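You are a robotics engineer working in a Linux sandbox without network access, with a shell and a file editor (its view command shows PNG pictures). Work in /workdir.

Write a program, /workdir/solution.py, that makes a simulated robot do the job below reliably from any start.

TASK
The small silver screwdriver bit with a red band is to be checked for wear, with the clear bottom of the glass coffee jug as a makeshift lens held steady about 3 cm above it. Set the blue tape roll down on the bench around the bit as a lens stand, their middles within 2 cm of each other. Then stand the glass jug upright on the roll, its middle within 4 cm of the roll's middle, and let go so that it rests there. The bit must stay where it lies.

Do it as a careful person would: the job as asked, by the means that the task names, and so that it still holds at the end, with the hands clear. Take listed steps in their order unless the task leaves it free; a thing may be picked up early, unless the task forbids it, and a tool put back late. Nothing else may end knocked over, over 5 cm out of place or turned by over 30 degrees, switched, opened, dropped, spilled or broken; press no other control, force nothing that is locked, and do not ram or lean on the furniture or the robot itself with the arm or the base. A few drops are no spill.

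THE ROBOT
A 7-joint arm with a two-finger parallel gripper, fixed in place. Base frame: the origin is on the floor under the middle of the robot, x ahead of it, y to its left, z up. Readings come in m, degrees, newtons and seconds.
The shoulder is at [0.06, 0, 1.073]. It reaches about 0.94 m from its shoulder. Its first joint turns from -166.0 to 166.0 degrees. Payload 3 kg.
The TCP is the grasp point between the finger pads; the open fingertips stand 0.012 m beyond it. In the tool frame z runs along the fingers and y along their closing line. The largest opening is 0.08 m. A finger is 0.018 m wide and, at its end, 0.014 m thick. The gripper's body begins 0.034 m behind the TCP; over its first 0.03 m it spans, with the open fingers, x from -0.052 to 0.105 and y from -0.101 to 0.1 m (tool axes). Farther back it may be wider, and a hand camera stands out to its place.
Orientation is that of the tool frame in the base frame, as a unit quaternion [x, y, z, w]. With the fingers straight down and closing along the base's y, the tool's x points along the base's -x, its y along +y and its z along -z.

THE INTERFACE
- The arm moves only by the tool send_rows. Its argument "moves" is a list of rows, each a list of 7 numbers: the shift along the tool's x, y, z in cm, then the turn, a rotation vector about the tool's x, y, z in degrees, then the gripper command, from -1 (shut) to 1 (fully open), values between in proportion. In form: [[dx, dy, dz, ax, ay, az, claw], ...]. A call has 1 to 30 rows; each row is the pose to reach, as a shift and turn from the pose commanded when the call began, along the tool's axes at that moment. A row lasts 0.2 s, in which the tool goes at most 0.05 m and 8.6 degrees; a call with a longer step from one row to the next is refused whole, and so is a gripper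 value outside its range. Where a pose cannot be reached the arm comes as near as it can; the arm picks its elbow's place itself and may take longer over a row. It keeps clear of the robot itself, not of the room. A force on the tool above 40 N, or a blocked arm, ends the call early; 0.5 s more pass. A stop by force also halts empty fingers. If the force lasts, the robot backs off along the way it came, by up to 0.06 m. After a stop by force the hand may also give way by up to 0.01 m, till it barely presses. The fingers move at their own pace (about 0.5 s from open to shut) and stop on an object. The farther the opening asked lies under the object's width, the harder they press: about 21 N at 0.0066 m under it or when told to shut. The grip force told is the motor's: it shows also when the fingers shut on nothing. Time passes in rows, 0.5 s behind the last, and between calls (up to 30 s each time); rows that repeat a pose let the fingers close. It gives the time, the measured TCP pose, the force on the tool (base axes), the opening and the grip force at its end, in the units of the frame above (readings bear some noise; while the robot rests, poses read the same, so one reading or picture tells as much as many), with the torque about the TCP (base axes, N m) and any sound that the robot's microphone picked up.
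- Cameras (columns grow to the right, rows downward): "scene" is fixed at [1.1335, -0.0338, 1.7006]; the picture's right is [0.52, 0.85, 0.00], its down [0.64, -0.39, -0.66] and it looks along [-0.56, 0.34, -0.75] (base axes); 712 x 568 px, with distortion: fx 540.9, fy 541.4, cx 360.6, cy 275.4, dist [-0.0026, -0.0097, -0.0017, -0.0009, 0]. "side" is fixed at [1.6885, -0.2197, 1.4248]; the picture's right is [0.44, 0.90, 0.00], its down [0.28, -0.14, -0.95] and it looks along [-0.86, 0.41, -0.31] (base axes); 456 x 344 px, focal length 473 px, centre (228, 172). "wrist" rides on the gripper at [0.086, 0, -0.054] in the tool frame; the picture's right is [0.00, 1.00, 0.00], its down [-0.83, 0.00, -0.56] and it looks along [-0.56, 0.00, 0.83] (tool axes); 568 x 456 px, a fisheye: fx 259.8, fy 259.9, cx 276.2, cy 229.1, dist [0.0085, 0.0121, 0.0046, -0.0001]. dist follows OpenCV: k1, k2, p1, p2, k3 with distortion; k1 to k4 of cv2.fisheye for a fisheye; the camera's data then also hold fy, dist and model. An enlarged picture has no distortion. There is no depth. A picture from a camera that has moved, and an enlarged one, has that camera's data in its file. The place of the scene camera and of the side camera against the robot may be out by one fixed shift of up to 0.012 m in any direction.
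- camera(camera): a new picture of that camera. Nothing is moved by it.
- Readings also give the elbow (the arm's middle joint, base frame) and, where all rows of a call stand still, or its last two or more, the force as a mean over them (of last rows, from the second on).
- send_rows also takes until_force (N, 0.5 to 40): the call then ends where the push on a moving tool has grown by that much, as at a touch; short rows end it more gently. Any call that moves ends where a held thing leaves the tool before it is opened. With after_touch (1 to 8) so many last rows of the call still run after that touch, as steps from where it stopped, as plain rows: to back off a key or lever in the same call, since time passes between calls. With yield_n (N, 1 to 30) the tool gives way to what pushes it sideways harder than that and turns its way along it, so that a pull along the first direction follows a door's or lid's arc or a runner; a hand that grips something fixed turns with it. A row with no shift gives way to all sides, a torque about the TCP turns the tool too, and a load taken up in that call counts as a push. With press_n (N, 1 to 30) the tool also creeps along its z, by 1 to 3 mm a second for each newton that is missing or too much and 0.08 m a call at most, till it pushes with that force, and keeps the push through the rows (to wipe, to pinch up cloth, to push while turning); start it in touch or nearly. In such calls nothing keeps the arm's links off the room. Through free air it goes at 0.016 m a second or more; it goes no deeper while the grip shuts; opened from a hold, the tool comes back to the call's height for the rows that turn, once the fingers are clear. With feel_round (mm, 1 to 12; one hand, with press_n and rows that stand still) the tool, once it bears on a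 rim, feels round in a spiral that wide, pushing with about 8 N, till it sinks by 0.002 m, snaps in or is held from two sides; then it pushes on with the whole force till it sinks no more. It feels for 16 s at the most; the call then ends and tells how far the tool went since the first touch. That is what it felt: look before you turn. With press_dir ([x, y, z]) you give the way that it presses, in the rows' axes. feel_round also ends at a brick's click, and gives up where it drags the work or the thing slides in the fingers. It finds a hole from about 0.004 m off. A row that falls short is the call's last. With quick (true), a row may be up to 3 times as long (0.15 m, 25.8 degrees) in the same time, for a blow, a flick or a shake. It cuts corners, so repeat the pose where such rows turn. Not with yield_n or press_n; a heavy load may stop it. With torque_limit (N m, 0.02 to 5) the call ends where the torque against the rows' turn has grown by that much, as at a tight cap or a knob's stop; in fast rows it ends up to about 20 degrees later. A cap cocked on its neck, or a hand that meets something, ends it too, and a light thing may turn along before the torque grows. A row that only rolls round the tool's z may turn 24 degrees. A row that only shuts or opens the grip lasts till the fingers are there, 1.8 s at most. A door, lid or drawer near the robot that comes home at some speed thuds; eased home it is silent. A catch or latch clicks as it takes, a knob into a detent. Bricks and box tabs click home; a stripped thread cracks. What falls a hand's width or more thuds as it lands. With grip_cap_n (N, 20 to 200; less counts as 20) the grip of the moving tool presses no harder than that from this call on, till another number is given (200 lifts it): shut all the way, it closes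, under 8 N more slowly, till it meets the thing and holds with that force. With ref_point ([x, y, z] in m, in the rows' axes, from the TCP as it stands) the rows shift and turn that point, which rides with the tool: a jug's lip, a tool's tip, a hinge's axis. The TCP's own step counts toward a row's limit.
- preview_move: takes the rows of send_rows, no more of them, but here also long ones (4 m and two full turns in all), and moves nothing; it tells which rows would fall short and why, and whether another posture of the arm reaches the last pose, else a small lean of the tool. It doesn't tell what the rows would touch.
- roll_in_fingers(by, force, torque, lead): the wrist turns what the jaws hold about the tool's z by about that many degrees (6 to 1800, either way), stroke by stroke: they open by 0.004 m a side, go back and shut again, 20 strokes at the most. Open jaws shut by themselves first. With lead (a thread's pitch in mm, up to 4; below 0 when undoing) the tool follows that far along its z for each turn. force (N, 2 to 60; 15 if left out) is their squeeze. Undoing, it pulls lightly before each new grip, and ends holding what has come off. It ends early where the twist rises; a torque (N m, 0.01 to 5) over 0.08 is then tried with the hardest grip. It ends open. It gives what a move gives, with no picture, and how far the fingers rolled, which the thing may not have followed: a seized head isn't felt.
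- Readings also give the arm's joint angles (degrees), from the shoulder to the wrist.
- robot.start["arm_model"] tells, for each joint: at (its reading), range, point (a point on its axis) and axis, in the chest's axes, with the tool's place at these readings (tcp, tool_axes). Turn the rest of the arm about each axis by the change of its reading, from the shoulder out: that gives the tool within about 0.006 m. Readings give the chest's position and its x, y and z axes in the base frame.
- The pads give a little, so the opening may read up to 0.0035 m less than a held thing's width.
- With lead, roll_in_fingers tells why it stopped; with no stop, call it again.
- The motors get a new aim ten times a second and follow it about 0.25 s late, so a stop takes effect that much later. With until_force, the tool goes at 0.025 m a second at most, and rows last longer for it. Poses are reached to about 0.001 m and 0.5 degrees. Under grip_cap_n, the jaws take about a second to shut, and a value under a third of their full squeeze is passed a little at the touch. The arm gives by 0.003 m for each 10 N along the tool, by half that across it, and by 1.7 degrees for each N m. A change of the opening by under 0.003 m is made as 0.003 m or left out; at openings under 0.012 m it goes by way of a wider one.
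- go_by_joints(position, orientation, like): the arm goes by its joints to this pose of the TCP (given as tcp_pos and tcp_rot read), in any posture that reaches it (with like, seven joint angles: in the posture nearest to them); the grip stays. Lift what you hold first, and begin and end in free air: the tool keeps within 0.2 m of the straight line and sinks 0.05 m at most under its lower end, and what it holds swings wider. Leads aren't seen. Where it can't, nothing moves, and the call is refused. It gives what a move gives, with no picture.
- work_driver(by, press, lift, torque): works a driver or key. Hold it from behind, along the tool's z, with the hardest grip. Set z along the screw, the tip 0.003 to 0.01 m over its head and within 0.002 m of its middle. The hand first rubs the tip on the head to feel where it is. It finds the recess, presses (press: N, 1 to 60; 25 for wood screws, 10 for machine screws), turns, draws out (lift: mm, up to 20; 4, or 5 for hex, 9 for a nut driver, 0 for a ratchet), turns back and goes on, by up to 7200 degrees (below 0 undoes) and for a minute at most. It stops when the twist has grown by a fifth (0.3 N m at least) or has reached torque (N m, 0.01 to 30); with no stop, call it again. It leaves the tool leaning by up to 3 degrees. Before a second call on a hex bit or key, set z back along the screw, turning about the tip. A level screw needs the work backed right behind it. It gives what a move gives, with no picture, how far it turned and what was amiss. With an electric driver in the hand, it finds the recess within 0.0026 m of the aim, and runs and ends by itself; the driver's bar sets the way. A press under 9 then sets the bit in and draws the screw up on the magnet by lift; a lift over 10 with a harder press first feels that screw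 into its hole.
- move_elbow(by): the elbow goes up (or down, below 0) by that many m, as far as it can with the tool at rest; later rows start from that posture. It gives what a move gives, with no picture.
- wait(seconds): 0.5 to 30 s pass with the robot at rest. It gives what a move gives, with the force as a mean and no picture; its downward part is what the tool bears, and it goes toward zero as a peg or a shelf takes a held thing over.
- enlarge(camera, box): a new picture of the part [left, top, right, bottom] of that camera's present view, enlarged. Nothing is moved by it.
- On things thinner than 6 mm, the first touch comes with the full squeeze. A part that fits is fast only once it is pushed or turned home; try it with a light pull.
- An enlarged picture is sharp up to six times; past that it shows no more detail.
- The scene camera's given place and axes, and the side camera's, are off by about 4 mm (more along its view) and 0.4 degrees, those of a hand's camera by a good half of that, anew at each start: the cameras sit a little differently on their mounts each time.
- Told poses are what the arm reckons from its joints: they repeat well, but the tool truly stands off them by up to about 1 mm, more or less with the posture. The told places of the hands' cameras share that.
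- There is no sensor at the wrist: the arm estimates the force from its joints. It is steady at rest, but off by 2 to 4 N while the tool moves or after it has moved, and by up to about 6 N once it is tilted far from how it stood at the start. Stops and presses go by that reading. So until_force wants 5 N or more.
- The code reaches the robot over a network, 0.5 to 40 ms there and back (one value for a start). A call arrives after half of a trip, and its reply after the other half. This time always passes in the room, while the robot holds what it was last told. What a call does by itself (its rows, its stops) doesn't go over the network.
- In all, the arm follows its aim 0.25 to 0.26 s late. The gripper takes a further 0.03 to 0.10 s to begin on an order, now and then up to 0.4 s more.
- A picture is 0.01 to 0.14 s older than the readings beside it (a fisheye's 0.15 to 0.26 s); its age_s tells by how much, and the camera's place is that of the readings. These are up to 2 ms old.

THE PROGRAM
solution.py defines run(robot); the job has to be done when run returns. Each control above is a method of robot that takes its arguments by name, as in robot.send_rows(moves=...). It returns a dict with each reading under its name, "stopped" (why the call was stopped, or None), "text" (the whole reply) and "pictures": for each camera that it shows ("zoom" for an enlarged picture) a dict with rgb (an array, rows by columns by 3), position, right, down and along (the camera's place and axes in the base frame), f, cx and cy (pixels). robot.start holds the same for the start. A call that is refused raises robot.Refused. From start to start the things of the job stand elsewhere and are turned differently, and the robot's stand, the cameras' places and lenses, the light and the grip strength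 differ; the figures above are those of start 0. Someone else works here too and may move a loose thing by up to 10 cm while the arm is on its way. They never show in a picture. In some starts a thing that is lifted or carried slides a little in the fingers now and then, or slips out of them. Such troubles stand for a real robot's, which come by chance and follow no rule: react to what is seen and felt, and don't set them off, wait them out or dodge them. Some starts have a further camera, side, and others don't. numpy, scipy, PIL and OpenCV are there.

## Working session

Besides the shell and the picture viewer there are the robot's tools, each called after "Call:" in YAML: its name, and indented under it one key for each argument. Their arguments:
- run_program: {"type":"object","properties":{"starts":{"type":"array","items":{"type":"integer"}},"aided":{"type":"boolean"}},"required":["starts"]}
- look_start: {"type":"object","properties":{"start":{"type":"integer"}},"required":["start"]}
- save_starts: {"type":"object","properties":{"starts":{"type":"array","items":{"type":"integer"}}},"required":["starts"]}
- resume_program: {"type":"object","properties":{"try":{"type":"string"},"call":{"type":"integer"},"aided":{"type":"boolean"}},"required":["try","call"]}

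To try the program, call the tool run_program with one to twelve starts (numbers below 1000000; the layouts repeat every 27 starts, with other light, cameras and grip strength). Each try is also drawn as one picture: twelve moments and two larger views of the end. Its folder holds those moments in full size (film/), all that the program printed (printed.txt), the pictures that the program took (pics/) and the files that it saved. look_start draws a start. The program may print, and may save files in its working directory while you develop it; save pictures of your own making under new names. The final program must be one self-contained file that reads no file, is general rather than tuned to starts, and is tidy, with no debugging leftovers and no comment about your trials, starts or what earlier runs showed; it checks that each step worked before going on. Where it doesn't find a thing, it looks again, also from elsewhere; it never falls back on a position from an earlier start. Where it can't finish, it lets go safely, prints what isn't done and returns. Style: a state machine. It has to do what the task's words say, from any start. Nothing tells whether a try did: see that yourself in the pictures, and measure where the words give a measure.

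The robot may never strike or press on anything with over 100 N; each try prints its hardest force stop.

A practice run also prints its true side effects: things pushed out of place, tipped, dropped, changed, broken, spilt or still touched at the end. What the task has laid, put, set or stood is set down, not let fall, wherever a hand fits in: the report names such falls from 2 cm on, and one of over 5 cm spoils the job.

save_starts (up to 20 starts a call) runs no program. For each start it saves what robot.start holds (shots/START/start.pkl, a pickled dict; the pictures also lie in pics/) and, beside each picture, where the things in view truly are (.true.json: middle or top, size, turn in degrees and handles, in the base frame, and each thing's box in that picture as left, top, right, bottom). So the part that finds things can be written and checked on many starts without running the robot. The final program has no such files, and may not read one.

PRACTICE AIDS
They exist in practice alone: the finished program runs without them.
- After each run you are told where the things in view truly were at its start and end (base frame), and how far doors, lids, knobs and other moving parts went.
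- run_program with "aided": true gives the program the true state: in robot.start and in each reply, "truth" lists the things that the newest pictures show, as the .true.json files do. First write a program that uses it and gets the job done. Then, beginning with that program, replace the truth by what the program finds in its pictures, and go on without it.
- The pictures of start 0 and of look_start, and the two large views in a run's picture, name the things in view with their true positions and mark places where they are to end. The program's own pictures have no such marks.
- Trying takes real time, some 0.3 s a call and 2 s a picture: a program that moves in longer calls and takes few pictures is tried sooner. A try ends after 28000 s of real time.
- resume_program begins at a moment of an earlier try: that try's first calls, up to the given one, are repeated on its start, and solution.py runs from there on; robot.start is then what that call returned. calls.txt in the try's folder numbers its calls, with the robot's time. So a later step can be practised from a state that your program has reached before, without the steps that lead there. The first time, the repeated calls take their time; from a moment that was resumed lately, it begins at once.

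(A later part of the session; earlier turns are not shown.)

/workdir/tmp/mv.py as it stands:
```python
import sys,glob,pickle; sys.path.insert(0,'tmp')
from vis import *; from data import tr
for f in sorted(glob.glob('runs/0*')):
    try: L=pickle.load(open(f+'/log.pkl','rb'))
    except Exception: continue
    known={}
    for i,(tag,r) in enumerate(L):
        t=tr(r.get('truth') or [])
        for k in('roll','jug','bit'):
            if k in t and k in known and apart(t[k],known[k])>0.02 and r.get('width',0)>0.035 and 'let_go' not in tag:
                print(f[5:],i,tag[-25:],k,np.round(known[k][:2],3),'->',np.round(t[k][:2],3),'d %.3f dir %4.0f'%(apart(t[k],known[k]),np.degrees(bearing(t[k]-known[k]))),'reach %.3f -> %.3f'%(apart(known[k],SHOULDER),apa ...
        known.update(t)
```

Call:
run_program:
  starts: [54,47,42,43,46,51,81,74,69,70,73,78]
  aided: true

```text
start 54: the program ran to its end; ended at 67 s after 50 calls; force stops 0; side effects: none; picture: runs/009_start54/film.png
truly, at the start (base frame, m): painter's tape roll middle [0.601, 0.499, 0.878], turned -11.0 degrees; gluing bench top top [0.714, 0.332, 0.86], turned -45.0 degrees; coffee jug middle [0.893, 0.161, 0.926], turned 159.0 degrees; driver bit middle [0.741, 0.383, 0.863], turned 135.0 degrees
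truly, at the end (base frame, m): painter's tape roll middle [0.734, 0.376, 0.878], turned -12.0 degrees; gluing bench top top [0.714, 0.332, 0.86], turned -45.0 degrees; coffee jug middle [0.713, 0.384, 0.962], turned 155.0 degrees; driver bit middle [0.741, 0.383, 0.863], turned 135.0 degrees; frame clamp ram middle [0.829, 0.578, 0.911], slid to -0.0 (shut 0.0, open 0.035); frame clamp air valve middle [0.867, 0.655, 0.976], turned to -25.0 degrees (shut -25.0, open 25.0); gluing bench middle drawer middle [0.696, 0.483, 0.718], slid to 0.0 (shut 0.0, open 0.36)
truly, parts that move: frame clamp ram slides from 0 (shut) to 35 (open) mm: -0 at the start, -0 to -0 on the way, -0 at the end; frame clamp air valve turns from -25 (shut) to 25 (open) degrees: -25 at the start, -25 to -25 on the way, -25 at the end; gluing bench middle drawer slides from 0 (shut) to 360 (open) mm: 0 at the start, 0 to 0 on the way, 0 at the end; edge bander lever turns from 0 (shut) to 60 (open) degrees: 0 at the start, 0 to 0 on the way, 0 at the end; gluing bench left drawer slides from 0 (shut) to 360 (open) mm: 0 at the start, 0 to 0 on the way, 0 at the end; gluing bench right drawer slides from 0 (shut) to 360 (open) mm: 0 at the start, 0 to 0 on the way, 0 at the end
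Done: the roll surrounds the bit, and the jug stands on the roll.
END roll[734 376 0] jug[733 374 36] bit[741 383 3] roll-bit 9.9 jug-roll 1.6

start 47: the program ran to its end; ended at 84 s after 67 calls; force stops 0; side effects: none; picture: runs/009_start47/film.png
truly, at the start (base frame, m): painter's tape roll middle [0.586, 0.45, 0.878], turned -4.0 degrees; gluing bench top top [0.679, 0.297, 0.86], turned -45.0 degrees; coffee jug middle [0.906, 0.084, 0.926], turned -177.0 degrees; driver bit middle [0.802, 0.251, 0.863], turned 135.0 degrees
truly, at the end (base frame, m): painter's tape roll middle [0.793, 0.243, 0.878], turned -4.0 degrees; gluing bench top top [0.679, 0.297, 0.86], turned -45.0 degrees; coffee jug middle [0.773, 0.243, 0.962], turned -176.0 degrees; driver bit middle [0.802, 0.251, 0.863], turned 135.0 degrees; frame clamp ram middle [0.794, 0.543, 0.911], slid to -0.0 (shut 0.0, open 0.035); frame clamp air valve middle [0.832, 0.619, 0.976], turned to -25.0 degrees (shut -25.0, open 25.0)
truly, parts that move: frame clamp ram slides from 0 (shut) to 35 (open) mm: -0 at the start, -0 to -0 on the way, -0 at the end; frame clamp air valve turns from -25 (shut) to 25 (open) degrees: -25 at the start, -25 to -25 on the way, -25 at the end; gluing bench middle drawer slides from 0 (shut) to 360 (open) mm: 0 at the start, 0 to 0 on the way, 0 at the end; edge bander lever turns from 0 (shut) to 60 (open) degrees: 0 at the start, 0 to 0 on the way, 0 at the end; gluing bench right drawer slides from 0 (shut) to 360 (open) mm: 0 at the start, 0 to 0 on the way, 0 at the end
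Done: the roll surrounds the bit, and the jug stands on the roll.
END roll[793 243 0] jug[795 245 36] bit[802 251 3] roll-bit 12.0 jug-roll 2.9

start 42: the program ran to its end; ended at 79 s after 66 calls; force stops 0; side effects: none; picture: runs/009_start42/film.png
truly, at the start (base frame, m): painter's tape roll middle [0.085, 0.743, 0.878], turned -44.0 degrees; gluing bench top top [0.22, 0.74, 0.86], turned 0.0 degrees; coffee jug middle [0.495, 0.783, 0.926], turned 0.0 degrees; driver bit middle [0.221, 0.742, 0.863], turned 180.0 degrees
truly, at the end (base frame, m): painter's tape roll middle [0.222, 0.739, 0.878], turned -31.0 degrees; gluing bench top top [0.22, 0.74, 0.86], turned 0.0 degrees; coffee jug middle [0.239, 0.742, 0.962], turned -6.0 degrees; driver bit middle [0.221, 0.742, 0.863], turned 180.0 degrees; frame clamp ram middle [0.127, 0.995, 0.911], slid to -0.0 (shut 0.0, open 0.035); gluing bench middle drawer middle [0.1, 0.834, 0.718], slid to 0.0 (shut 0.0, open 0.36)
truly, parts that move: frame clamp ram slides from 0 (shut) to 35 (open) mm: -0 at the start, -0 to -0 on the way, -0 at the end; frame clamp air valve turns from -25 (shut) to 25 (open) degrees: -25 at the start, -25 to -25 on the way, -25 at the end; gluing bench middle drawer slides from 0 (shut) to 360 (open) mm: 0 at the start, 0 to 0 on the way, 0 at the end; gluing bench right drawer slides from 0 (shut) to 360 (open) mm: 0 at the start, 0 to 0 on the way, 0 at the end
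carry: the tape roll has slid in the fingers
Done: the roll surrounds the bit, and the jug stands on the roll.
END roll[222 739 0] jug[217 744 36] bit[221 742 3] roll-bit 3.2 jug-roll 7.6

start 43: the program ran to its end; ended at 98 s after 84 calls; force stops 0; side effects: none; picture: runs/009_start43/film.png
truly, at the start (base frame, m): painter's tape roll middle [0.544, 0.474, 0.878], turned 73.0 degrees; gluing bench top top [0.714, 0.332, 0.86], turned -45.0 degrees; coffee jug middle [0.87, 0.181, 0.926], turned -122.0 degrees; driver bit middle [0.696, 0.404, 0.863], turned 135.0 degrees
truly, at the end (base frame, m): painter's tape roll middle [0.694, 0.403, 0.878], turned 66.0 degrees; gluing bench top top [0.714, 0.332, 0.86], turned -45.0 degrees; coffee jug middle [0.674, 0.388, 0.962], turned -123.0 degrees; driver bit middle [0.696, 0.404, 0.863], turned 135.0 degrees; frame clamp ram middle [0.829, 0.578, 0.911], slid to -0.0 (shut 0.0, open 0.035); frame clamp air valve middle [0.867, 0.655, 0.976], turned to -25.0 degrees (shut -25.0, open 25.0); gluing bench middle drawer middle [0.696, 0.484, 0.718], slid to 0.0 (shut 0.0, open 0.36); edge bander plug middle [0.589, 0.773, 0.922], turned -45.0 degrees
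truly, parts that move: frame clamp ram slides from 0 (shut) to 35 (open) mm: -0 at the start, -0 to -0 on the way, -0 at the end; frame clamp air valve turns from -25 (shut) to 25 (open) degrees: -25 at the start, -25 to -25 on the way, -25 at the end; gluing bench middle drawer slides from 0 (shut) to 360 (open) mm: 0 at the start, 0 to 0 on the way, 0 at the end; gluing bench left drawer slides from 0 (shut) to 360 (open) mm: 0 at the start, 0 to 0 on the way, 0 at the end; gluing bench right drawer slides from 0 (shut) to 360 (open) mm: 0 at the start, 0 to 0 on the way, 0 at the end
carry: the tape roll has slid in the fingers
carry: the glass jug has slid in the fingers
Done: the roll surrounds the bit, and the jug stands on the roll.
END roll[694 403 0] jug[686 407 36] bit[696 404 3] roll-bit 2.2 jug-roll 8.7

start 46: the program ran to its end; ended at 77 s after 62 calls; force stops 0; side effects: none; picture: runs/009_start46/film.png
truly, at the start (base frame, m): painter's tape roll middle [0.539, 0.481, 0.878], turned 172.0 degrees; gluing bench top top [0.679, 0.368, 0.86], turned -45.0 degrees; coffee jug middle [0.868, 0.163, 0.926], turned -134.0 degrees; driver bit middle [0.731, 0.36, 0.863], turned 135.0 degrees
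truly, at the end (base frame, m): painter's tape roll middle [0.729, 0.358, 0.878], turned 172.0 degrees; gluing bench top top [0.679, 0.368, 0.86], turned -45.0 degrees; coffee jug middle [0.714, 0.35, 0.962], turned -119.0 degrees; driver bit middle [0.731, 0.36, 0.863], turned 135.0 degrees; frame clamp ram middle [0.794, 0.613, 0.911], slid to -0.0 (shut 0.0, open 0.035); frame clamp air valve middle [0.832, 0.69, 0.976], turned to -25.0 degrees (shut -25.0, open 25.0); gluing bench middle drawer middle [0.66, 0.519, 0.718], slid to 0.0 (shut 0.0, open 0.36)
truly, parts that move: frame clamp ram slides from 0 (shut) to 35 (open) mm: -0 at the start, -0 to -0 on the way, -0 at the end; frame clamp air valve turns from -25 (shut) to 25 (open) degrees: -25 at the start, -25 to -25 on the way, -25 at the end; gluing bench middle drawer slides from 0 (shut) to 360 (open) mm: 0 at the start, 0 to 0 on the way, 0 at the end; gluing bench right drawer slides from 0 (shut) to 360 (open) mm: 0 at the start, 0 to 0 on the way, 0 at the end
grip: the glass jug is not where it was
Done: the roll surrounds the bit, and the jug stands on the roll.
END roll[729 358 0] jug[725 370 36] bit[731 360 3] roll-bit 2.8 jug-roll 12.4

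start 51: the program ran to its end; ended at 63 s after 49 calls; force stops 0; side effects: none; picture: runs/009_start51/film.png
truly, at the start (base frame, m): painter's tape roll middle [0.533, 0.475, 0.878], turned 9.0 degrees; gluing bench top top [0.643, 0.332, 0.86], turned -45.0 degrees; coffee jug middle [0.851, 0.14, 0.926], turned -167.0 degrees; driver bit middle [0.684, 0.3, 0.863], turned 135.0 degrees; edge bander plug middle [0.518, 0.773, 0.922], turned -45.0 degrees
truly, at the end (base frame, m): painter's tape roll middle [0.682, 0.299, 0.878], turned 4.0 degrees; gluing bench top top [0.643, 0.332, 0.86], turned -45.0 degrees; coffee jug middle [0.663, 0.291, 0.962], turned -162.0 degrees; driver bit middle [0.684, 0.3, 0.863], turned 135.0 degrees; frame clamp ram middle [0.758, 0.578, 0.911], slid to -0.0 (shut 0.0, open 0.035); frame clamp air valve middle [0.796, 0.655, 0.976], turned to -25.0 degrees (shut -25.0, open 25.0)
truly, parts that move: frame clamp ram slides from 0 (shut) to 35 (open) mm: -0 at the start, -0 to -0 on the way, -0 at the end; frame clamp air valve turns from -25 (shut) to 25 (open) degrees: -25 at the start, -25 to -25 on the way, -25 at the end; gluing bench middle drawer slides from 0 (shut) to 360 (open) mm: 0 at the start, 0 to 0 on the way, 0 at the end; edge bander lever turns from 0 (shut) to 60 (open) degrees: 0 at the start, 0 to 0 on the way, 0 at the end; gluing bench right drawer slides from 0 (shut) to 360 (open) mm: 0 at the start, 0 to 0 on the way, 0 at the end
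Done: the roll surrounds the bit, and the jug stands on the roll.
END roll[682 299 0] jug[684 298 36] bit[684 300 3] roll-bit 2.2 jug-roll 2.6

start 81: the program ran to its end; ended at 100 s after 84 calls; force stops 0; side effects: none; picture: runs/009_start81/film.png
truly, at the start (base frame, m): painter's tape roll middle [0.601, 0.499, 0.878], turned -11.0 degrees; gluing bench top top [0.714, 0.332, 0.86], turned -45.0 degrees; coffee jug middle [0.893, 0.161, 0.926], turned 159.0 degrees; driver bit middle [0.741, 0.383, 0.863], turned 135.0 degrees
truly, at the end (base frame, m): painter's tape roll middle [0.731, 0.374, 0.878], turned -15.0 degrees; gluing bench top top [0.714, 0.332, 0.86], turned -45.0 degrees; coffee jug middle [0.716, 0.384, 0.962], turned 153.0 degrees; driver bit middle [0.741, 0.383, 0.863], turned 135.0 degrees; frame clamp ram middle [0.829, 0.578, 0.911], slid to -0.0 (shut 0.0, open 0.035); frame clamp air valve middle [0.867, 0.655, 0.976], turned to -25.0 degrees (shut -25.0, open 25.0); gluing bench middle drawer middle [0.696, 0.483, 0.718], slid to 0.0 (shut 0.0, open 0.36)
truly, parts that move: frame clamp ram slides from 0 (shut) to 35 (open) mm: -0 at the start, -0 to -0 on the way, -0 at the end; frame clamp air valve turns from -25 (shut) to 25 (open) degrees: -25 at the start, -25 to -25 on the way, -25 at the end; gluing bench middle drawer slides from 0 (shut) to 360 (open) mm: 0 at the start, 0 to 0 on the way, 0 at the end; edge bander lever turns from 0 (shut) to 60 (open) degrees: 0 at the start, 0 to 0 on the way, 0 at the end; gluing bench left drawer slides from 0 (shut) to 360 (open) mm: 0 at the start, 0 to 0 on the way, 0 at the end; gluing bench right drawer slides from 0 (shut) to 360 (open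) mm: 0 at the start, 0 to 0 on the way, 0 at the end
carry: the tape roll has slid in the fingers
cross: the tape roll has slid in the fingers
Done: the roll surrounds the bit, and the jug stands on the roll.
END roll[731 374 0] jug[736 374 36] bit[741 383 3] roll-bit 13.5 jug-roll 5.1

start 74: the program ran to its end; ended at 356 s after 284 calls; force stops 0; side effects: none; picture: runs/009_start74/film.png
truly, at the start (base frame, m): painter's tape roll middle [0.586, 0.45, 0.878], turned -4.0 degrees; gluing bench top top [0.679, 0.297, 0.86], turned -45.0 degrees; coffee jug middle [0.906, 0.085, 0.926], turned -177.0 degrees; driver bit middle [0.802, 0.251, 0.863], turned 135.0 degrees
truly, at the end (base frame, m): painter's tape roll middle [0.794, 0.242, 0.878], turned -5.0 degrees; gluing bench top top [0.679, 0.297, 0.86], turned -45.0 degrees; coffee jug middle [0.887, 0.123, 0.932], turned -147.0 degrees; driver bit middle [0.802, 0.251, 0.863], turned 135.0 degrees; short shelf middle [0.163, 0.799, 0.888], turned -45.0 degrees
truly, parts that move: frame clamp ram slides from 0 (shut) to 35 (open) mm: -0 at the start, -0 to -0 on the way, -0 at the end; frame clamp air valve turns from -25 (shut) to 25 (open) degrees: -25 at the start, -25 to -25 on the way, -25 at the end; gluing bench middle drawer slides from 0 (shut) to 360 (open) mm: 0 at the start, 0 to 0 on the way, 0 at the end; edge bander lever turns from 0 (shut) to 60 (open) degrees: 0 at the start, 0 to 0 on the way, 0 at the end; gluing bench right drawer slides from 0 (shut) to 360 (open) mm: 0 at the start, 0 to 0 on the way, 0 at the end
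grip: the fingers have not got the wall of the glass jug
grip: the fingers have not got the wall of the glass jug
grip: the fingers have not got the wall of the glass jug
grip: the fingers have not got the wall of the glass jug
grip: the fingers have not got the wall of the glass jug
grip: the glass jug is not where it was
grip: the glass jug is not where it was
grip: the glass jug is not where it was
grip: the glass jug is not where it was
grip: the glass jug is not where it was
grip: the glass jug is not where it was
grip: the glass jug is not where it was
carry: the glass jug has slid in the fingers
cross: the glass jug has slid in the fingers
aim_at_jug: the glass jug is nowhere to be seen
aim_at_jug: the glass jug is nowhere to be seen
Not done: the jug does not stand on the roll.
END roll[794 242 0] jug[906 135 6] t19 bit[802 251 3] roll-bit 12.0 jug-roll 154.6

start 69: the program ran to its end; ended at 107 s after 86 calls; force stops 0; side effects: none; picture: runs/009_start69/film.png
truly, at the start (base frame, m): painter's tape roll middle [0.085, 0.743, 0.878], turned -44.0 degrees; gluing bench top top [0.22, 0.74, 0.86], turned 0.0 degrees; coffee jug middle [0.495, 0.783, 0.926], turned 0.0 degrees; driver bit middle [0.221, 0.742, 0.863], turned 180.0 degrees
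truly, at the end (base frame, m): painter's tape roll middle [0.22, 0.74, 0.878], turned -44.0 degrees; gluing bench top top [0.22, 0.74, 0.86], turned 0.0 degrees; coffee jug middle [0.241, 0.735, 0.962], turned -7.0 degrees; driver bit middle [0.221, 0.742, 0.863], turned 180.0 degrees; frame clamp ram middle [0.127, 0.995, 0.911], slid to -0.0 (shut 0.0, open 0.035); frame clamp air valve middle [0.1, 1.076, 0.976], turned to -25.0 degrees (shut -25.0, open 25.0); gluing bench middle drawer middle [0.1, 0.834, 0.718], slid to 0.0 (shut 0.0, open 0.36)
truly, parts that move: frame clamp ram slides from 0 (shut) to 35 (open) mm: -0 at the start, -0 to -0 on the way, -0 at the end; frame clamp air valve turns from -25 (shut) to 25 (open) degrees: -25 at the start, -25 to -25 on the way, -25 at the end; gluing bench middle drawer slides from 0 (shut) to 360 (open) mm: 0 at the start, 0 to 0 on the way, 0 at the end; gluing bench right drawer slides from 0 (shut) to 360 (open) mm: 0 at the start, 0 to 0 on the way, 0 at the end
cross: the glass jug has slid in the fingers
grip: the fingers met something at the glass jug
Done: the roll surrounds the bit, and the jug stands on the roll.
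END roll[220 740 0] jug[219 738 36] bit[221 742 3] roll-bit 2.2 jug-roll 2.6

start 70: the program ran to its end; ended at 61 s after 49 calls; force stops 0; side effects: none; picture: runs/009_start70/film.png
truly, at the start (base frame, m): painter's tape roll middle [0.544, 0.474, 0.878], turned 73.0 degrees; gluing bench top top [0.714, 0.332, 0.86], turned -45.0 degrees; coffee jug middle [0.87, 0.181, 0.926], turned -122.0 degrees; driver bit middle [0.696, 0.404, 0.863], turned 135.0 degrees
truly, at the end (base frame, m): painter's tape roll middle [0.695, 0.403, 0.878], turned 77.0 degrees; gluing bench top top [0.714, 0.332, 0.86], turned -45.0 degrees; coffee jug middle [0.688, 0.384, 0.962], turned -114.0 degrees; driver bit middle [0.696, 0.404, 0.863], turned 135.0 degrees; frame clamp ram middle [0.829, 0.578, 0.911], slid to -0.0 (shut 0.0, open 0.035); frame clamp air valve middle [0.867, 0.655, 0.976], turned to -25.0 degrees (shut -25.0, open 25.0); gluing bench middle drawer middle [0.696, 0.484, 0.718], slid to 0.0 (shut 0.0, open 0.36); edge bander plug middle [0.589, 0.773, 0.922], turned -45.0 degrees
truly, parts that move: frame clamp ram slides from 0 (shut) to 35 (open) mm: -0 at the start, -0 to -0 on the way, -0 at the end; frame clamp air valve turns from -25 (shut) to 25 (open) degrees: -25 at the start, -25 to -25 on the way, -25 at the end; gluing bench middle drawer slides from 0 (shut) to 360 (open) mm: 0 at the start, 0 to 0 on the way, 0 at the end; gluing bench left drawer slides from 0 (shut) to 360 (open) mm: 0 at the start, 0 to 0 on the way, 0 at the end; gluing bench right drawer slides from 0 (shut) to 360 (open) mm: 0 at the start, 0 to 0 on the way, 0 at the end
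Done: the roll surrounds the bit, and the jug stands on the roll.
END roll[695 403 0] jug[697 405 36] bit[696 404 3] roll-bit 1.4 jug-roll 2.7

start 73: the program ran to its end; ended at 65 s after 50 calls; force stops 0; side effects: none; picture: runs/009_start73/film.png
truly, at the start (base frame, m): painter's tape roll middle [0.539, 0.481, 0.878], turned 172.0 degrees; gluing bench top top [0.679, 0.368, 0.86], turned -45.0 degrees; coffee jug middle [0.868, 0.163, 0.926], turned -134.0 degrees; driver bit middle [0.731, 0.359, 0.863], turned 135.0 degrees
truly, at the end (base frame, m): painter's tape roll middle [0.728, 0.359, 0.878], turned 166.0 degrees; gluing bench top top [0.679, 0.368, 0.86], turned -45.0 degrees; coffee jug middle [0.713, 0.345, 0.962], turned -131.0 degrees; driver bit middle [0.731, 0.359, 0.863], turned 135.0 degrees; frame clamp ram middle [0.794, 0.613, 0.911], slid to -0.0 (shut 0.0, open 0.035); frame clamp air valve middle [0.832, 0.69, 0.976], turned to -25.0 degrees (shut -25.0, open 25.0); gluing bench middle drawer middle [0.66, 0.519, 0.718], slid to 0.0 (shut 0.0, open 0.36)
truly, parts that move: frame clamp ram slides from 0 (shut) to 35 (open) mm: -0 at the start, -0 to -0 on the way, -0 at the end; frame clamp air valve turns from -25 (shut) to 25 (open) degrees: -25 at the start, -25 to -25 on the way, -25 at the end; gluing bench middle drawer slides from 0 (shut) to 360 (open) mm: 0 at the start, 0 to 0 on the way, 0 at the end; gluing bench right drawer slides from 0 (shut) to 360 (open) mm: 0 at the start, 0 to 0 on the way, 0 at the end
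Done: the roll surrounds the bit, and the jug stands on the roll.
END roll[728 359 0] jug[728 362 36] bit[731 359 3] roll-bit 3.0 jug-roll 3.0

start 78: the program ran to its end; ended at 63 s after 50 calls; force stops 0; side effects: none; picture: runs/009_start78/film.png
truly, at the start (base frame, m): painter's tape roll middle [0.533, 0.475, 0.878], turned 9.0 degrees; gluing bench top top [0.643, 0.332, 0.86], turned -45.0 degrees; coffee jug middle [0.851, 0.14, 0.926], turned -167.0 degrees; driver bit middle [0.684, 0.3, 0.863], turned 135.0 degrees
truly, at the end (base frame, m): painter's tape roll middle [0.682, 0.297, 0.878], turned 8.0 degrees; gluing bench top top [0.643, 0.332, 0.86], turned -45.0 degrees; coffee jug middle [0.664, 0.291, 0.962], turned -162.0 degrees; driver bit middle [0.684, 0.3, 0.863], turned 135.0 degrees; frame clamp ram middle [0.758, 0.578, 0.911], slid to -0.0 (shut 0.0, open 0.035); frame clamp air valve middle [0.796, 0.655, 0.976], turned to -25.0 degrees (shut -25.0, open 25.0)
truly, parts that move: frame clamp ram slides from 0 (shut) to 35 (open) mm: -0 at the start, -0 to -0 on the way, -0 at the end; frame clamp air valve turns from -25 (shut) to 25 (open) degrees: -25 at the start, -25 to -25 on the way, -25 at the end; gluing bench middle drawer slides from 0 (shut) to 360 (open) mm: 0 at the start, 0 to 0 on the way, 0 at the end; edge bander lever turns from 0 (shut) to 60 (open) degrees: 0 at the start, 0 to 0 on the way, 0 at the end; gluing bench right drawer slides from 0 (shut) to 360 (open) mm: 0 at the start, 0 to 0 on the way, 0 at the end
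Done: the roll surrounds the bit, and the jug stands on the roll.
END roll[682 297 0] jug[685 298 36] bit[684 300 3] roll-bit 3.6 jug-roll 3.5
```

```bash
cd /workdir && python3 tmp/mv.py | grep 009; f(){ grep -v -E 'travel|find_bit|find_roll|inspect_bit|let_go|#[0-9]+ pic' $1 | sed -E 's/roll\[[^]]*\]( t[0-9]+)? //; s/bit\[[^]]*\]//' | cut -c1-150; }; f runs/009_start74/full.txt | sed -n '/plan_errand.*handle [0-9]/,$p' | head -150
```

```text
009_start46 30 grip/travel/move jug [0.884 0.179] -> [0.924 0.166] d 0.043 dir  -18 reach 0.843 -> 0.880
009_start69 52 grip/travel/move jug [0.366 0.763] -> [0.414 0.74 ] d 0.054 dir  -26 reach 0.822 -> 0.820
      plan_errand tilt 34 heading -5 side 91 handle 184
      fit_standing err[-1 1 -0] fit 0.92 sh 1.00 tilt 0.6
  #32  47.9 grip/move                        tcp[928 137 169] w41.9 F[1 2 1]  | jug[928 86 0]  
  #33  50.6 grip/lower                       tcp[927 136 119] w41.9 F[2 3 2]  | jug[928 86 0]  
      fit_standing err[-10 -1 -0] fit 0.68 sh 0.72 tilt 3.7
  #35  52.0 grip/jaws                        tcp[927 136 119] w5.3 F[1 1 1]  | jug[933 89 1] t1  
      fit_loosely err[-10 -25 2] fit 0.76 sh 0.37 tilt 6.9
grip: the fingers have not got the wall of the glass jug
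      find_jug err[-0 2 -0] fit 0.96 sh 1.00 tilt 0.7 herr 0
      plan_errand tilt 34 heading 0 side 96 handle 188
      fit_standing err[0 2 -0] fit 0.91 sh 1.00 tilt 0.6
  #47  63.2 grip/move                        tcp[928 137 170] w41.9 F[1 3 1]  | jug[933 87 0]  
  #48  66.0 grip/lower                       tcp[928 137 119] w41.9 F[2 1 3]  | jug[933 87 0]  
      fit_standing err[-9 -1 -0] fit 0.65 sh 0.68 tilt 3.7
  #50  67.8 grip/jaws                        tcp[928 137 119] w5.6 F[2 0 4]  | jug[938 90 1] t1  
      fit_loosely err[-32 -13 0] fit 0.80 sh 0.34 tilt 4.0
grip: the fingers have not got the wall of the glass jug
      find_jug err[0 2 -0] fit 0.96 sh 1.00 tilt 0.7 herr 0
      plan_errand tilt 34 heading 5 side 101 handle 194
      fit_standing err[0 1 -0] fit 0.92 sh 1.00 tilt 0.6
  #62  79.1 grip/move                        tcp[930 138 170] w41.6 F[1 2 2]  | jug[939 89 0]  
  #63  81.9 grip/lower                       tcp[930 138 120] w41.6 F[0 1 4]  | jug[939 89 0]  
      fit_standing err[-9 -2 -0] fit 0.65 sh 0.74 tilt 3.5
  #65  83.3 grip/jaws                        tcp[930 138 120] w5.6 F[1 0 4]  | jug[943 92 1] t1  
      fit_loosely err[-22 -20 -5] fit 0.71 sh 0.66 tilt 5.5
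grip: the fingers have not got the wall of the glass jug
      find_jug err[1 3 -0] fit 0.98 sh 1.00 tilt 0.8 herr 1
      plan_errand tilt 34 heading 10 side 106 handle 200
      fit_standing err[2 1 -0] fit 0.92 sh 1.00 tilt 0.7
  #77  96.8 grip/move                        tcp[932 140 170] w41.6 F[2 3 1]  | jug[944 91 0]  
  #78  99.6 grip/lower                       tcp[931 140 118] w41.6 F[0 2 2]  | jug[944 91 0]  
      fit_standing err[-9 -2 -0] fit 0.71 sh 0.69 tilt 2.9
  #80 101.0 grip/jaws                        tcp[932 139 119] w5.9 F[1 1 1]  | jug[949 95 1] t1  
      fit_loosely err[-25 -9 0] fit 0.74 sh 0.34 tilt 3.1
grip: the fingers have not got the wall of the glass jug
      find_jug err[1 2 -0] fit 0.96 sh 1.00 tilt 0.7 herr 1
      plan_errand tilt 36 heading 10 side 106 handle 206
      fit_standing err[1 1 -0] fit 0.90 sh 1.00 tilt 0.6
  #92 112.1 grip/move                        tcp[936 142 170] w41.9 F[2 1 2]  | jug[949 94 0]  
  #93 114.9 grip/lower                       tcp[936 142 119] w41.9 F[0 3 2]  | jug[949 94 0]  
      fit_standing err[-9 -3 -0] fit 0.78 sh 0.69 tilt 3.4
  #95 116.3 grip/jaws                        tcp[936 142 119] w6.6 F[0 4 2]  | jug[952 97 1] t2  
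      fit_loosely err[-10 -24 -5] fit 0.79 sh 0.77 tilt 8.0
grip: the fingers have not got the wall of the glass jug
      find_jug err[0 3 -0] fit 0.96 sh 1.00 tilt 0.7 herr -1
      plan_errand tilt 36 heading 20 side 116 handle 208
      fit_standing err[-1 2 -0] fit 0.93 sh 1.00 tilt 0.6
  #107 129.5 grip/move                        tcp[931 140 170] w41.6 F[0 1 2]  | jug[954 95 0]  
  #108 132.2 grip/lower                       tcp[932 140 119] w41.6 F[2 3 3]  | jug[954 95 0]  
      fit_standing err[-32 -15 -0] fit 0.80 sh 0.43 tilt 6.2
grip: the glass jug is not where it was
      find_jug err[0 3 -0] fit 0.95 sh 1.00 tilt 0.8 herr -1
      plan_errand tilt 36 heading 20 side 116 handle 208
      fit_standing err[-1 3 -0] fit 0.93 sh 1.00 tilt 0.1
  #120 143.9 grip/move                        tcp[931 142 170] w41.6 F[2 2 3]  | jug[954 95 0]  
  #121 146.7 grip/lower                       tcp[931 141 119] w41.6 F[1 2 2]  | jug[954 95 0]  
      fit_standing err[-33 -14 -0] fit 0.92 sh 0.48 tilt 5.4
grip: the glass jug is not where it was
      find_jug err[-0 3 -0] fit 0.96 sh 1.00 tilt 0.7 herr -1
      plan_errand tilt 36 heading 20 side 116 handle 208
      fit_standing err[-1 2 -0] fit 0.93 sh 1.00 tilt 0.6
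  #133 159.5 grip/move                        tcp[932 141 169] w41.6 F[1 2 0]  | jug[954 95 0]  
  #134 162.0 grip/lower                       tcp[931 140 119] w41.6 F[0 2 1]  | jug[954 95 0]  
      fit_standing err[-32 -14 -0] fit 0.92 sh 0.51 tilt 5.6
grip: the glass jug is not where it was
      find_jug err[1 3 -0] fit 0.96 sh 1.00 tilt 0.8 herr -1
      plan_errand tilt 36 heading 20 side 116 handle 208
      fit_standing err[-1 3 -0] fit 0.92 sh 1.00 tilt 0.7
  #146 173.5 grip/move                        tcp[932 140 170] w41.6 F[0 3 1]  | jug[954 95 0]  
  #147 176.2 grip/lower                       tcp[932 140 119] w41.6 F[3 2 1]  | jug[954 95 0]  
      fit_standing err[-33 -14 -0] fit 0.91 sh 0.46 tilt 6.4
grip: the glass jug is not where it was
      find_jug err[0 1 -0] fit 0.96 sh 1.00 tilt 0.7 herr 1
      plan_errand tilt 36 heading 20 side 116 handle 210
      fit_standing err[-1 2 -0] fit 0.93 sh 1.00 tilt 0.7
  #159 187.4 grip/move                        tcp[932 140 169] w41.6 F[1 1 1]  | jug[954 95 0]  
  #160 190.0 grip/lower                       tcp[932 139 119] w41.6 F[1 2 2]  | jug[954 95 0]  
      fit_standing err[-33 -15 -0] fit 0.84 sh 0.49 tilt 6.2
grip: the glass jug is not where it was
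      find_jug err[0 3 -0] fit 0.96 sh 1.00 tilt 0.8 herr -1
      plan_errand tilt 36 heading 20 side 116 handle 208
      fit_standing err[0 2 -0] fit 0.93 sh 1.00 tilt 0.7
  #172 201.1 grip/move                        tcp[932 140 170] w41.6 F[-1  2  0]  | jug[954 95 0]  
  #173 203.8 grip/lower                       tcp[932 140 119] w41.6 F[0 0 0]  | jug[954 95 0]  
      fit_standing err[-13 -43 -0] fit 0.88 sh 0.47 tilt 5.8
grip: the glass jug is not where it was
      find_jug err[1 3 -0] fit 0.96 sh 1.00 tilt 0.8 herr -1
      plan_errand tilt 36 heading 20 side 116 handle 208
      fit_standing err[-1 2 -0] fit 0.93 sh 1.00 tilt 0.6
  #185 215.2 grip/move                        tcp[932 140 170] w41.6 F[1 4 1]  | jug[954 95 0]  
  #186 218.0 grip/lower                       tcp[932 140 119] w41.6 F[3 4 1]  | jug[954 95 0]  
      fit_standing err[-23 -46 -0] fit 0.83 sh 0.41 tilt 5.9
grip: the glass jug is not where it was
      find_jug err[0 3 -0] fit 0.96 sh 1.00 tilt 0.7 herr 1
      plan_errand tilt 36 heading 20 side 116 handle 210
      fit_standing err[-1 2 -0] fit 0.93 sh 1.00 tilt 0.6
  #198 230.9 grip/move                        tcp[932 140 171] w41.6 F[1 3 1]  | jug[954 95 0]  
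  #199 233.6 grip/lower                       tcp[932 140 118] w41.6 F[1 1 2]  | jug[954 95 0]  
      fit_standing err[-9 -4 -0] fit 0.72 sh 0.65 tilt 3.0
  #201 235.5 grip/jaws                        tcp[932 140 119] w5.9 F[1 1 2]  | jug[957 99 1] t1  
      fit_loosely err[-23 -9 -5] fit 0.73 sh 0.65 tilt 8.4
  #203 236.7 carry/bring/move                 tcp[932 140 136] w5.9 F[ 0  3 -3]  | jug[957 99 18] t1  
      fit_loosely err[-12 -32 -6] fit 0.83 sh 0.75 tilt 7.3
      slide [11 -24 -1] sag 2.0 lean 1.6 foot err [-12 -32 -2]
  #205 238.6 carry/bring/move                 tcp[880 204 142] w2.6 F[0 1 1]  | jug[898 141 15] t18  
      fit_loosely err[-2 -24 1] fit 0.94 sh 0.99 tilt 20.5
      slide [14 -37 -2] sag 24.2 lean 19.4 foot err [-2 -24 6]
carry: the glass jug has slid in the fingers
  #207 240.1 recover/free_hand/lower          tcp[880 204 144] w0.0 F[-1  2  4] stopped in row 4: the force on the tool changed by as much a | jug[893
      find_jug err[-0 1 -0] fit 0.95 sh 1.00 tilt 0.2 herr 1
      plan_errand tilt 18 heading 20 side 118 handle 206
      fit_standing err[-0 1 -0] fit 0.86 sh 1.00 tilt 0.4
  #218 250.7 grip/move                        tcp[874 167 170] w41.9 F[1 3 2]  | jug[897 123 0]  
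  #219 253.5 grip/lower                       tcp[874 167 119] w41.9 F[1 0 2]  | jug[897 123 0]  
      fit_standing err[-2 1 -0] fit 0.91 sh 0.74 tilt 0.3
  #221 254.9 grip/jaws                        tcp[874 167 119] w4.3 F[2 0 2]  | jug[900 125 2] t2  
      fit_loosely err[1 -0 -3] fit 0.88 sh 0.64 tilt 2.5
  #223 256.7 cross/bring/move                 tcp[873 167 165] w4.3 F[ 0  1 -5]  | jug[906 138 24] t13  
      fit_loosely err[8 14 1] fit 0.91 sh 0.76 tilt 13.4
      slide [15 29 -20] sag 16.8 lean 14.3 foot err [8 14 2]
cross: the glass jug has slid in the fingers
  #225 258.7 recover/free_hand/lower          tcp[874 167 154] w4.3 F[ 0  2 -2] stopped in row 6: the force on the tool changed by as much a | jug[909
      find_jug None
      find_jug None
      find_jug None
      find_jug None
      find_jug None
      find_jug None
      find_jug None
      find_jug None
      find_jug None
      find_jug None
      find_jug None
      find_jug None
      find_jug None
      find_jug None
      find_jug None
      find_jug None
      find_jug None
      find_jug None
aim_at_jug: the glass jug is nowhere to be seen
      find_jug None
      find_jug None
      find_jug None
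      find_jug None
      find_jug None
      find_jug None
      find_jug None
      find_jug None
      find_jug None
```

View /workdir/runs/009_start74/film.png

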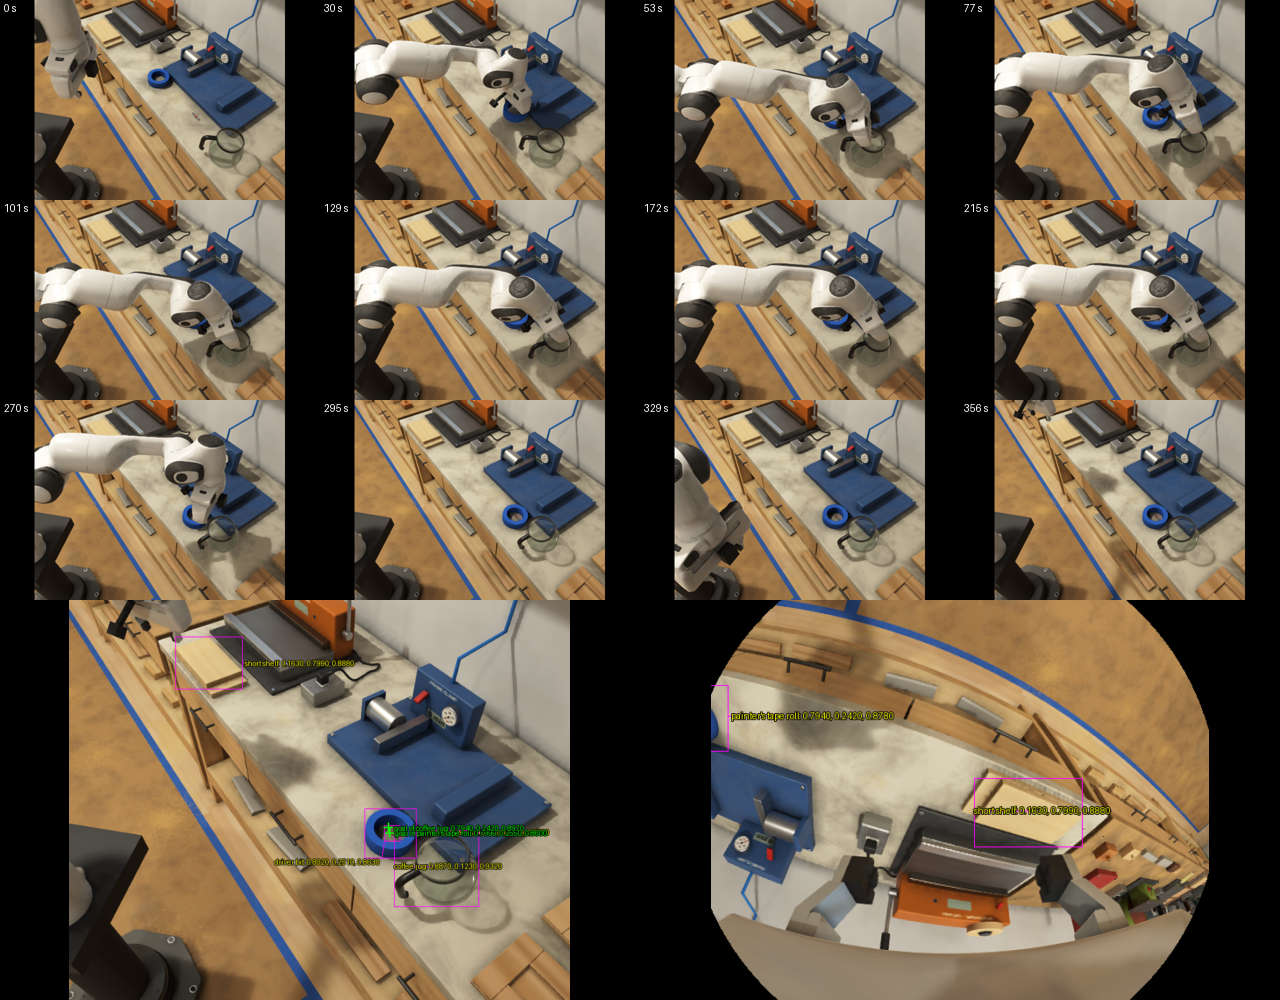

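```bash
cd /workdir && python3 tmp/ov.py 'runs/009_start74' jug 34 36 109 204 && python3 -c "
import cv2; im=cv2.imread('tmp/m.png'); cv2.imwrite('tmp/m.png',cv2.resize(im,None,fx=.7,fy=.7,interpolation=cv2.INTER_AREA))"; f(){ grep -v -E 'travel|find_bit|find_roll|inspect_bit|let_go|#[0-9]+ pic' $1 | sed -E 's/roll\[[^]]*\]( t[0-9]+)? //; s/bit\[[^]]*\]//' | cut -c1-150; }; f runs/009_start47/full.txt | sed -n '/plan_errand.*handle [0-9]/,$p' | head -60
```

```text
009_start74 34 grip/confirm_place wrist [-7. -8.  1.] 0.68 0.55 4.1
009_start74 36 grip wrist [ -8. -21.   2.] 0.84 0.31 6.6
009_start74 109 grip/confirm_place wrist [-6. -7. -1.] 0.75 0.33 2.2
009_start74 204 carry/confirm_grip/watch wrist [  0. -21.   0.] 0.77 0.17 5.2
      plan_errand tilt 34 heading -5 side 91 handle 182
      fit_standing err[-0 -0 -0] fit 0.92 sh 1.00 tilt 0.4
  #32  46.5 grip/move                        tcp[928 133 170] w42.2 F[1 0 0]  | jug[928 85 0]  
  #33  49.2 grip/lower                       tcp[927 133 119] w42.2 F[0 0 0]  | jug[928 85 0]  
      fit_standing err[-10 -3 -0] fit 0.74 sh 0.63 tilt 3.7
  #35  50.6 grip/jaws                        tcp[928 132 120] w5.4 F[ 0 -1  0]  | jug[933 85 0]  
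      fit_loosely err[-11 -18 1] fit 0.76 sh 0.55 tilt 3.2
  #37  51.9 carry/bring/move                 tcp[928 133 137] w5.4 F[ 0  1 -4]  | jug[933 87 18]  
      fit_loosely err[-10 -20 1] fit 0.74 sh 0.51 tilt 3.4
      slide [1 -0 0] sag -0.3 lean 0.7 foot err [-10 -20 -0]
  #39  53.5 carry/bring/move                 tcp[886 184 138] w5.4 F[ 0  0 -4]  | jug[891 137 18]  
      fit_loosely err[-9 -21 3] fit 0.74 sh 0.48 tilt 4.3
      slide [3 -1 2] sag -1.0 lean 1.6 foot err [-9 -21 2]
  #41  55.1 cross/bring/move                 tcp[885 186 166] w5.4 F[-1  0 -3]  | jug[890 140 46]  
      fit_loosely err[-10 -17 2] fit 0.74 sh 0.53 tilt 3.1
      slide [1 2 0] sag -0.7 lean 0.8 foot err [-10 -17 1]
  #43  57.5 cross/bring/move                 tcp[802 306 180] w5.4 F[ 0  1 -3]  | jug[807 259 61]  
      fit_loosely err[-14 -19 1] fit 0.81 sh 0.53 tilt 3.0
      slide [-3 1 -1] sag 0.1 lean 0.4 foot err [-14 -19 -1]
  #45  58.7 set_down/bring/move              tcp[804 308 180] w5.4 F[ 0  1 -2]  | jug[810 261 60]  
  #46  61.6 set_down/lower_onto/lower        tcp[804 308 155] w5.4 F[0 1 0] stopped in row 11: the force on the tool changed by as much  | jug[810 261
      find_jug err[1 0 0] fit 0.88 sh 1.00 tilt 0.6 herr 2
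      plan_errand tilt 4 heading -30 side -101 handle 190
      fit_standing err[1 -0 0] fit 0.86 sh 0.92 tilt 0.7
  #54  70.1 grip/move                        tcp[801 214 206] w42.2 F[ 0 -1  0]  | jug[810 261 36]  
  #55  72.9 grip/lower                       tcp[802 213 154] w42.2 F[-1 -1  1]  | jug[810 261 36]  
      fit_standing err[-0 -1 0] fit 0.79 sh 0.81 tilt 0.2
  #57  74.3 grip/jaws                        tcp[802 213 154] w6.1 F[-1 -1  1]  | jug[813 260 37] t2  
      fit_loosely err[-2 -1 1] fit 0.79 sh 0.61 tilt 1.4
  #59  75.5 cross/bring/move                 tcp[802 213 165] w6.1 F[-1  0 -4]  | jug[813 261 47] t2  
      fit_loosely err[2 0 -0] fit 0.81 sh 0.61 tilt 1.9
      slide [4 2 -2] sag 1.8 lean 1.0 foot err [2 0 -2]
  #61  76.8 cross/bring/move                 tcp[782 195 180] w6.1 F[ 0  1 -4]  | jug[793 242 63] t2  
      fit_loosely err[2 1 -0] fit 0.84 sh 0.64 tilt 2.0
      slide [4 2 -2] sag 1.5 lean 1.1 foot err [2 1 -2]
  #63  79.9 set_down/lower_onto/lower        tcp[782 195 154] w6.1 F[ 0  0 -3] stopped in row 11: the force on the tool changed by as much  | jug[793 
      find_jug err[2 -0 0] fit 0.87 sh 1.00 tilt 0.5 herr -2
Done: the roll surrounds the bit, and the jug stands on the roll.
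```

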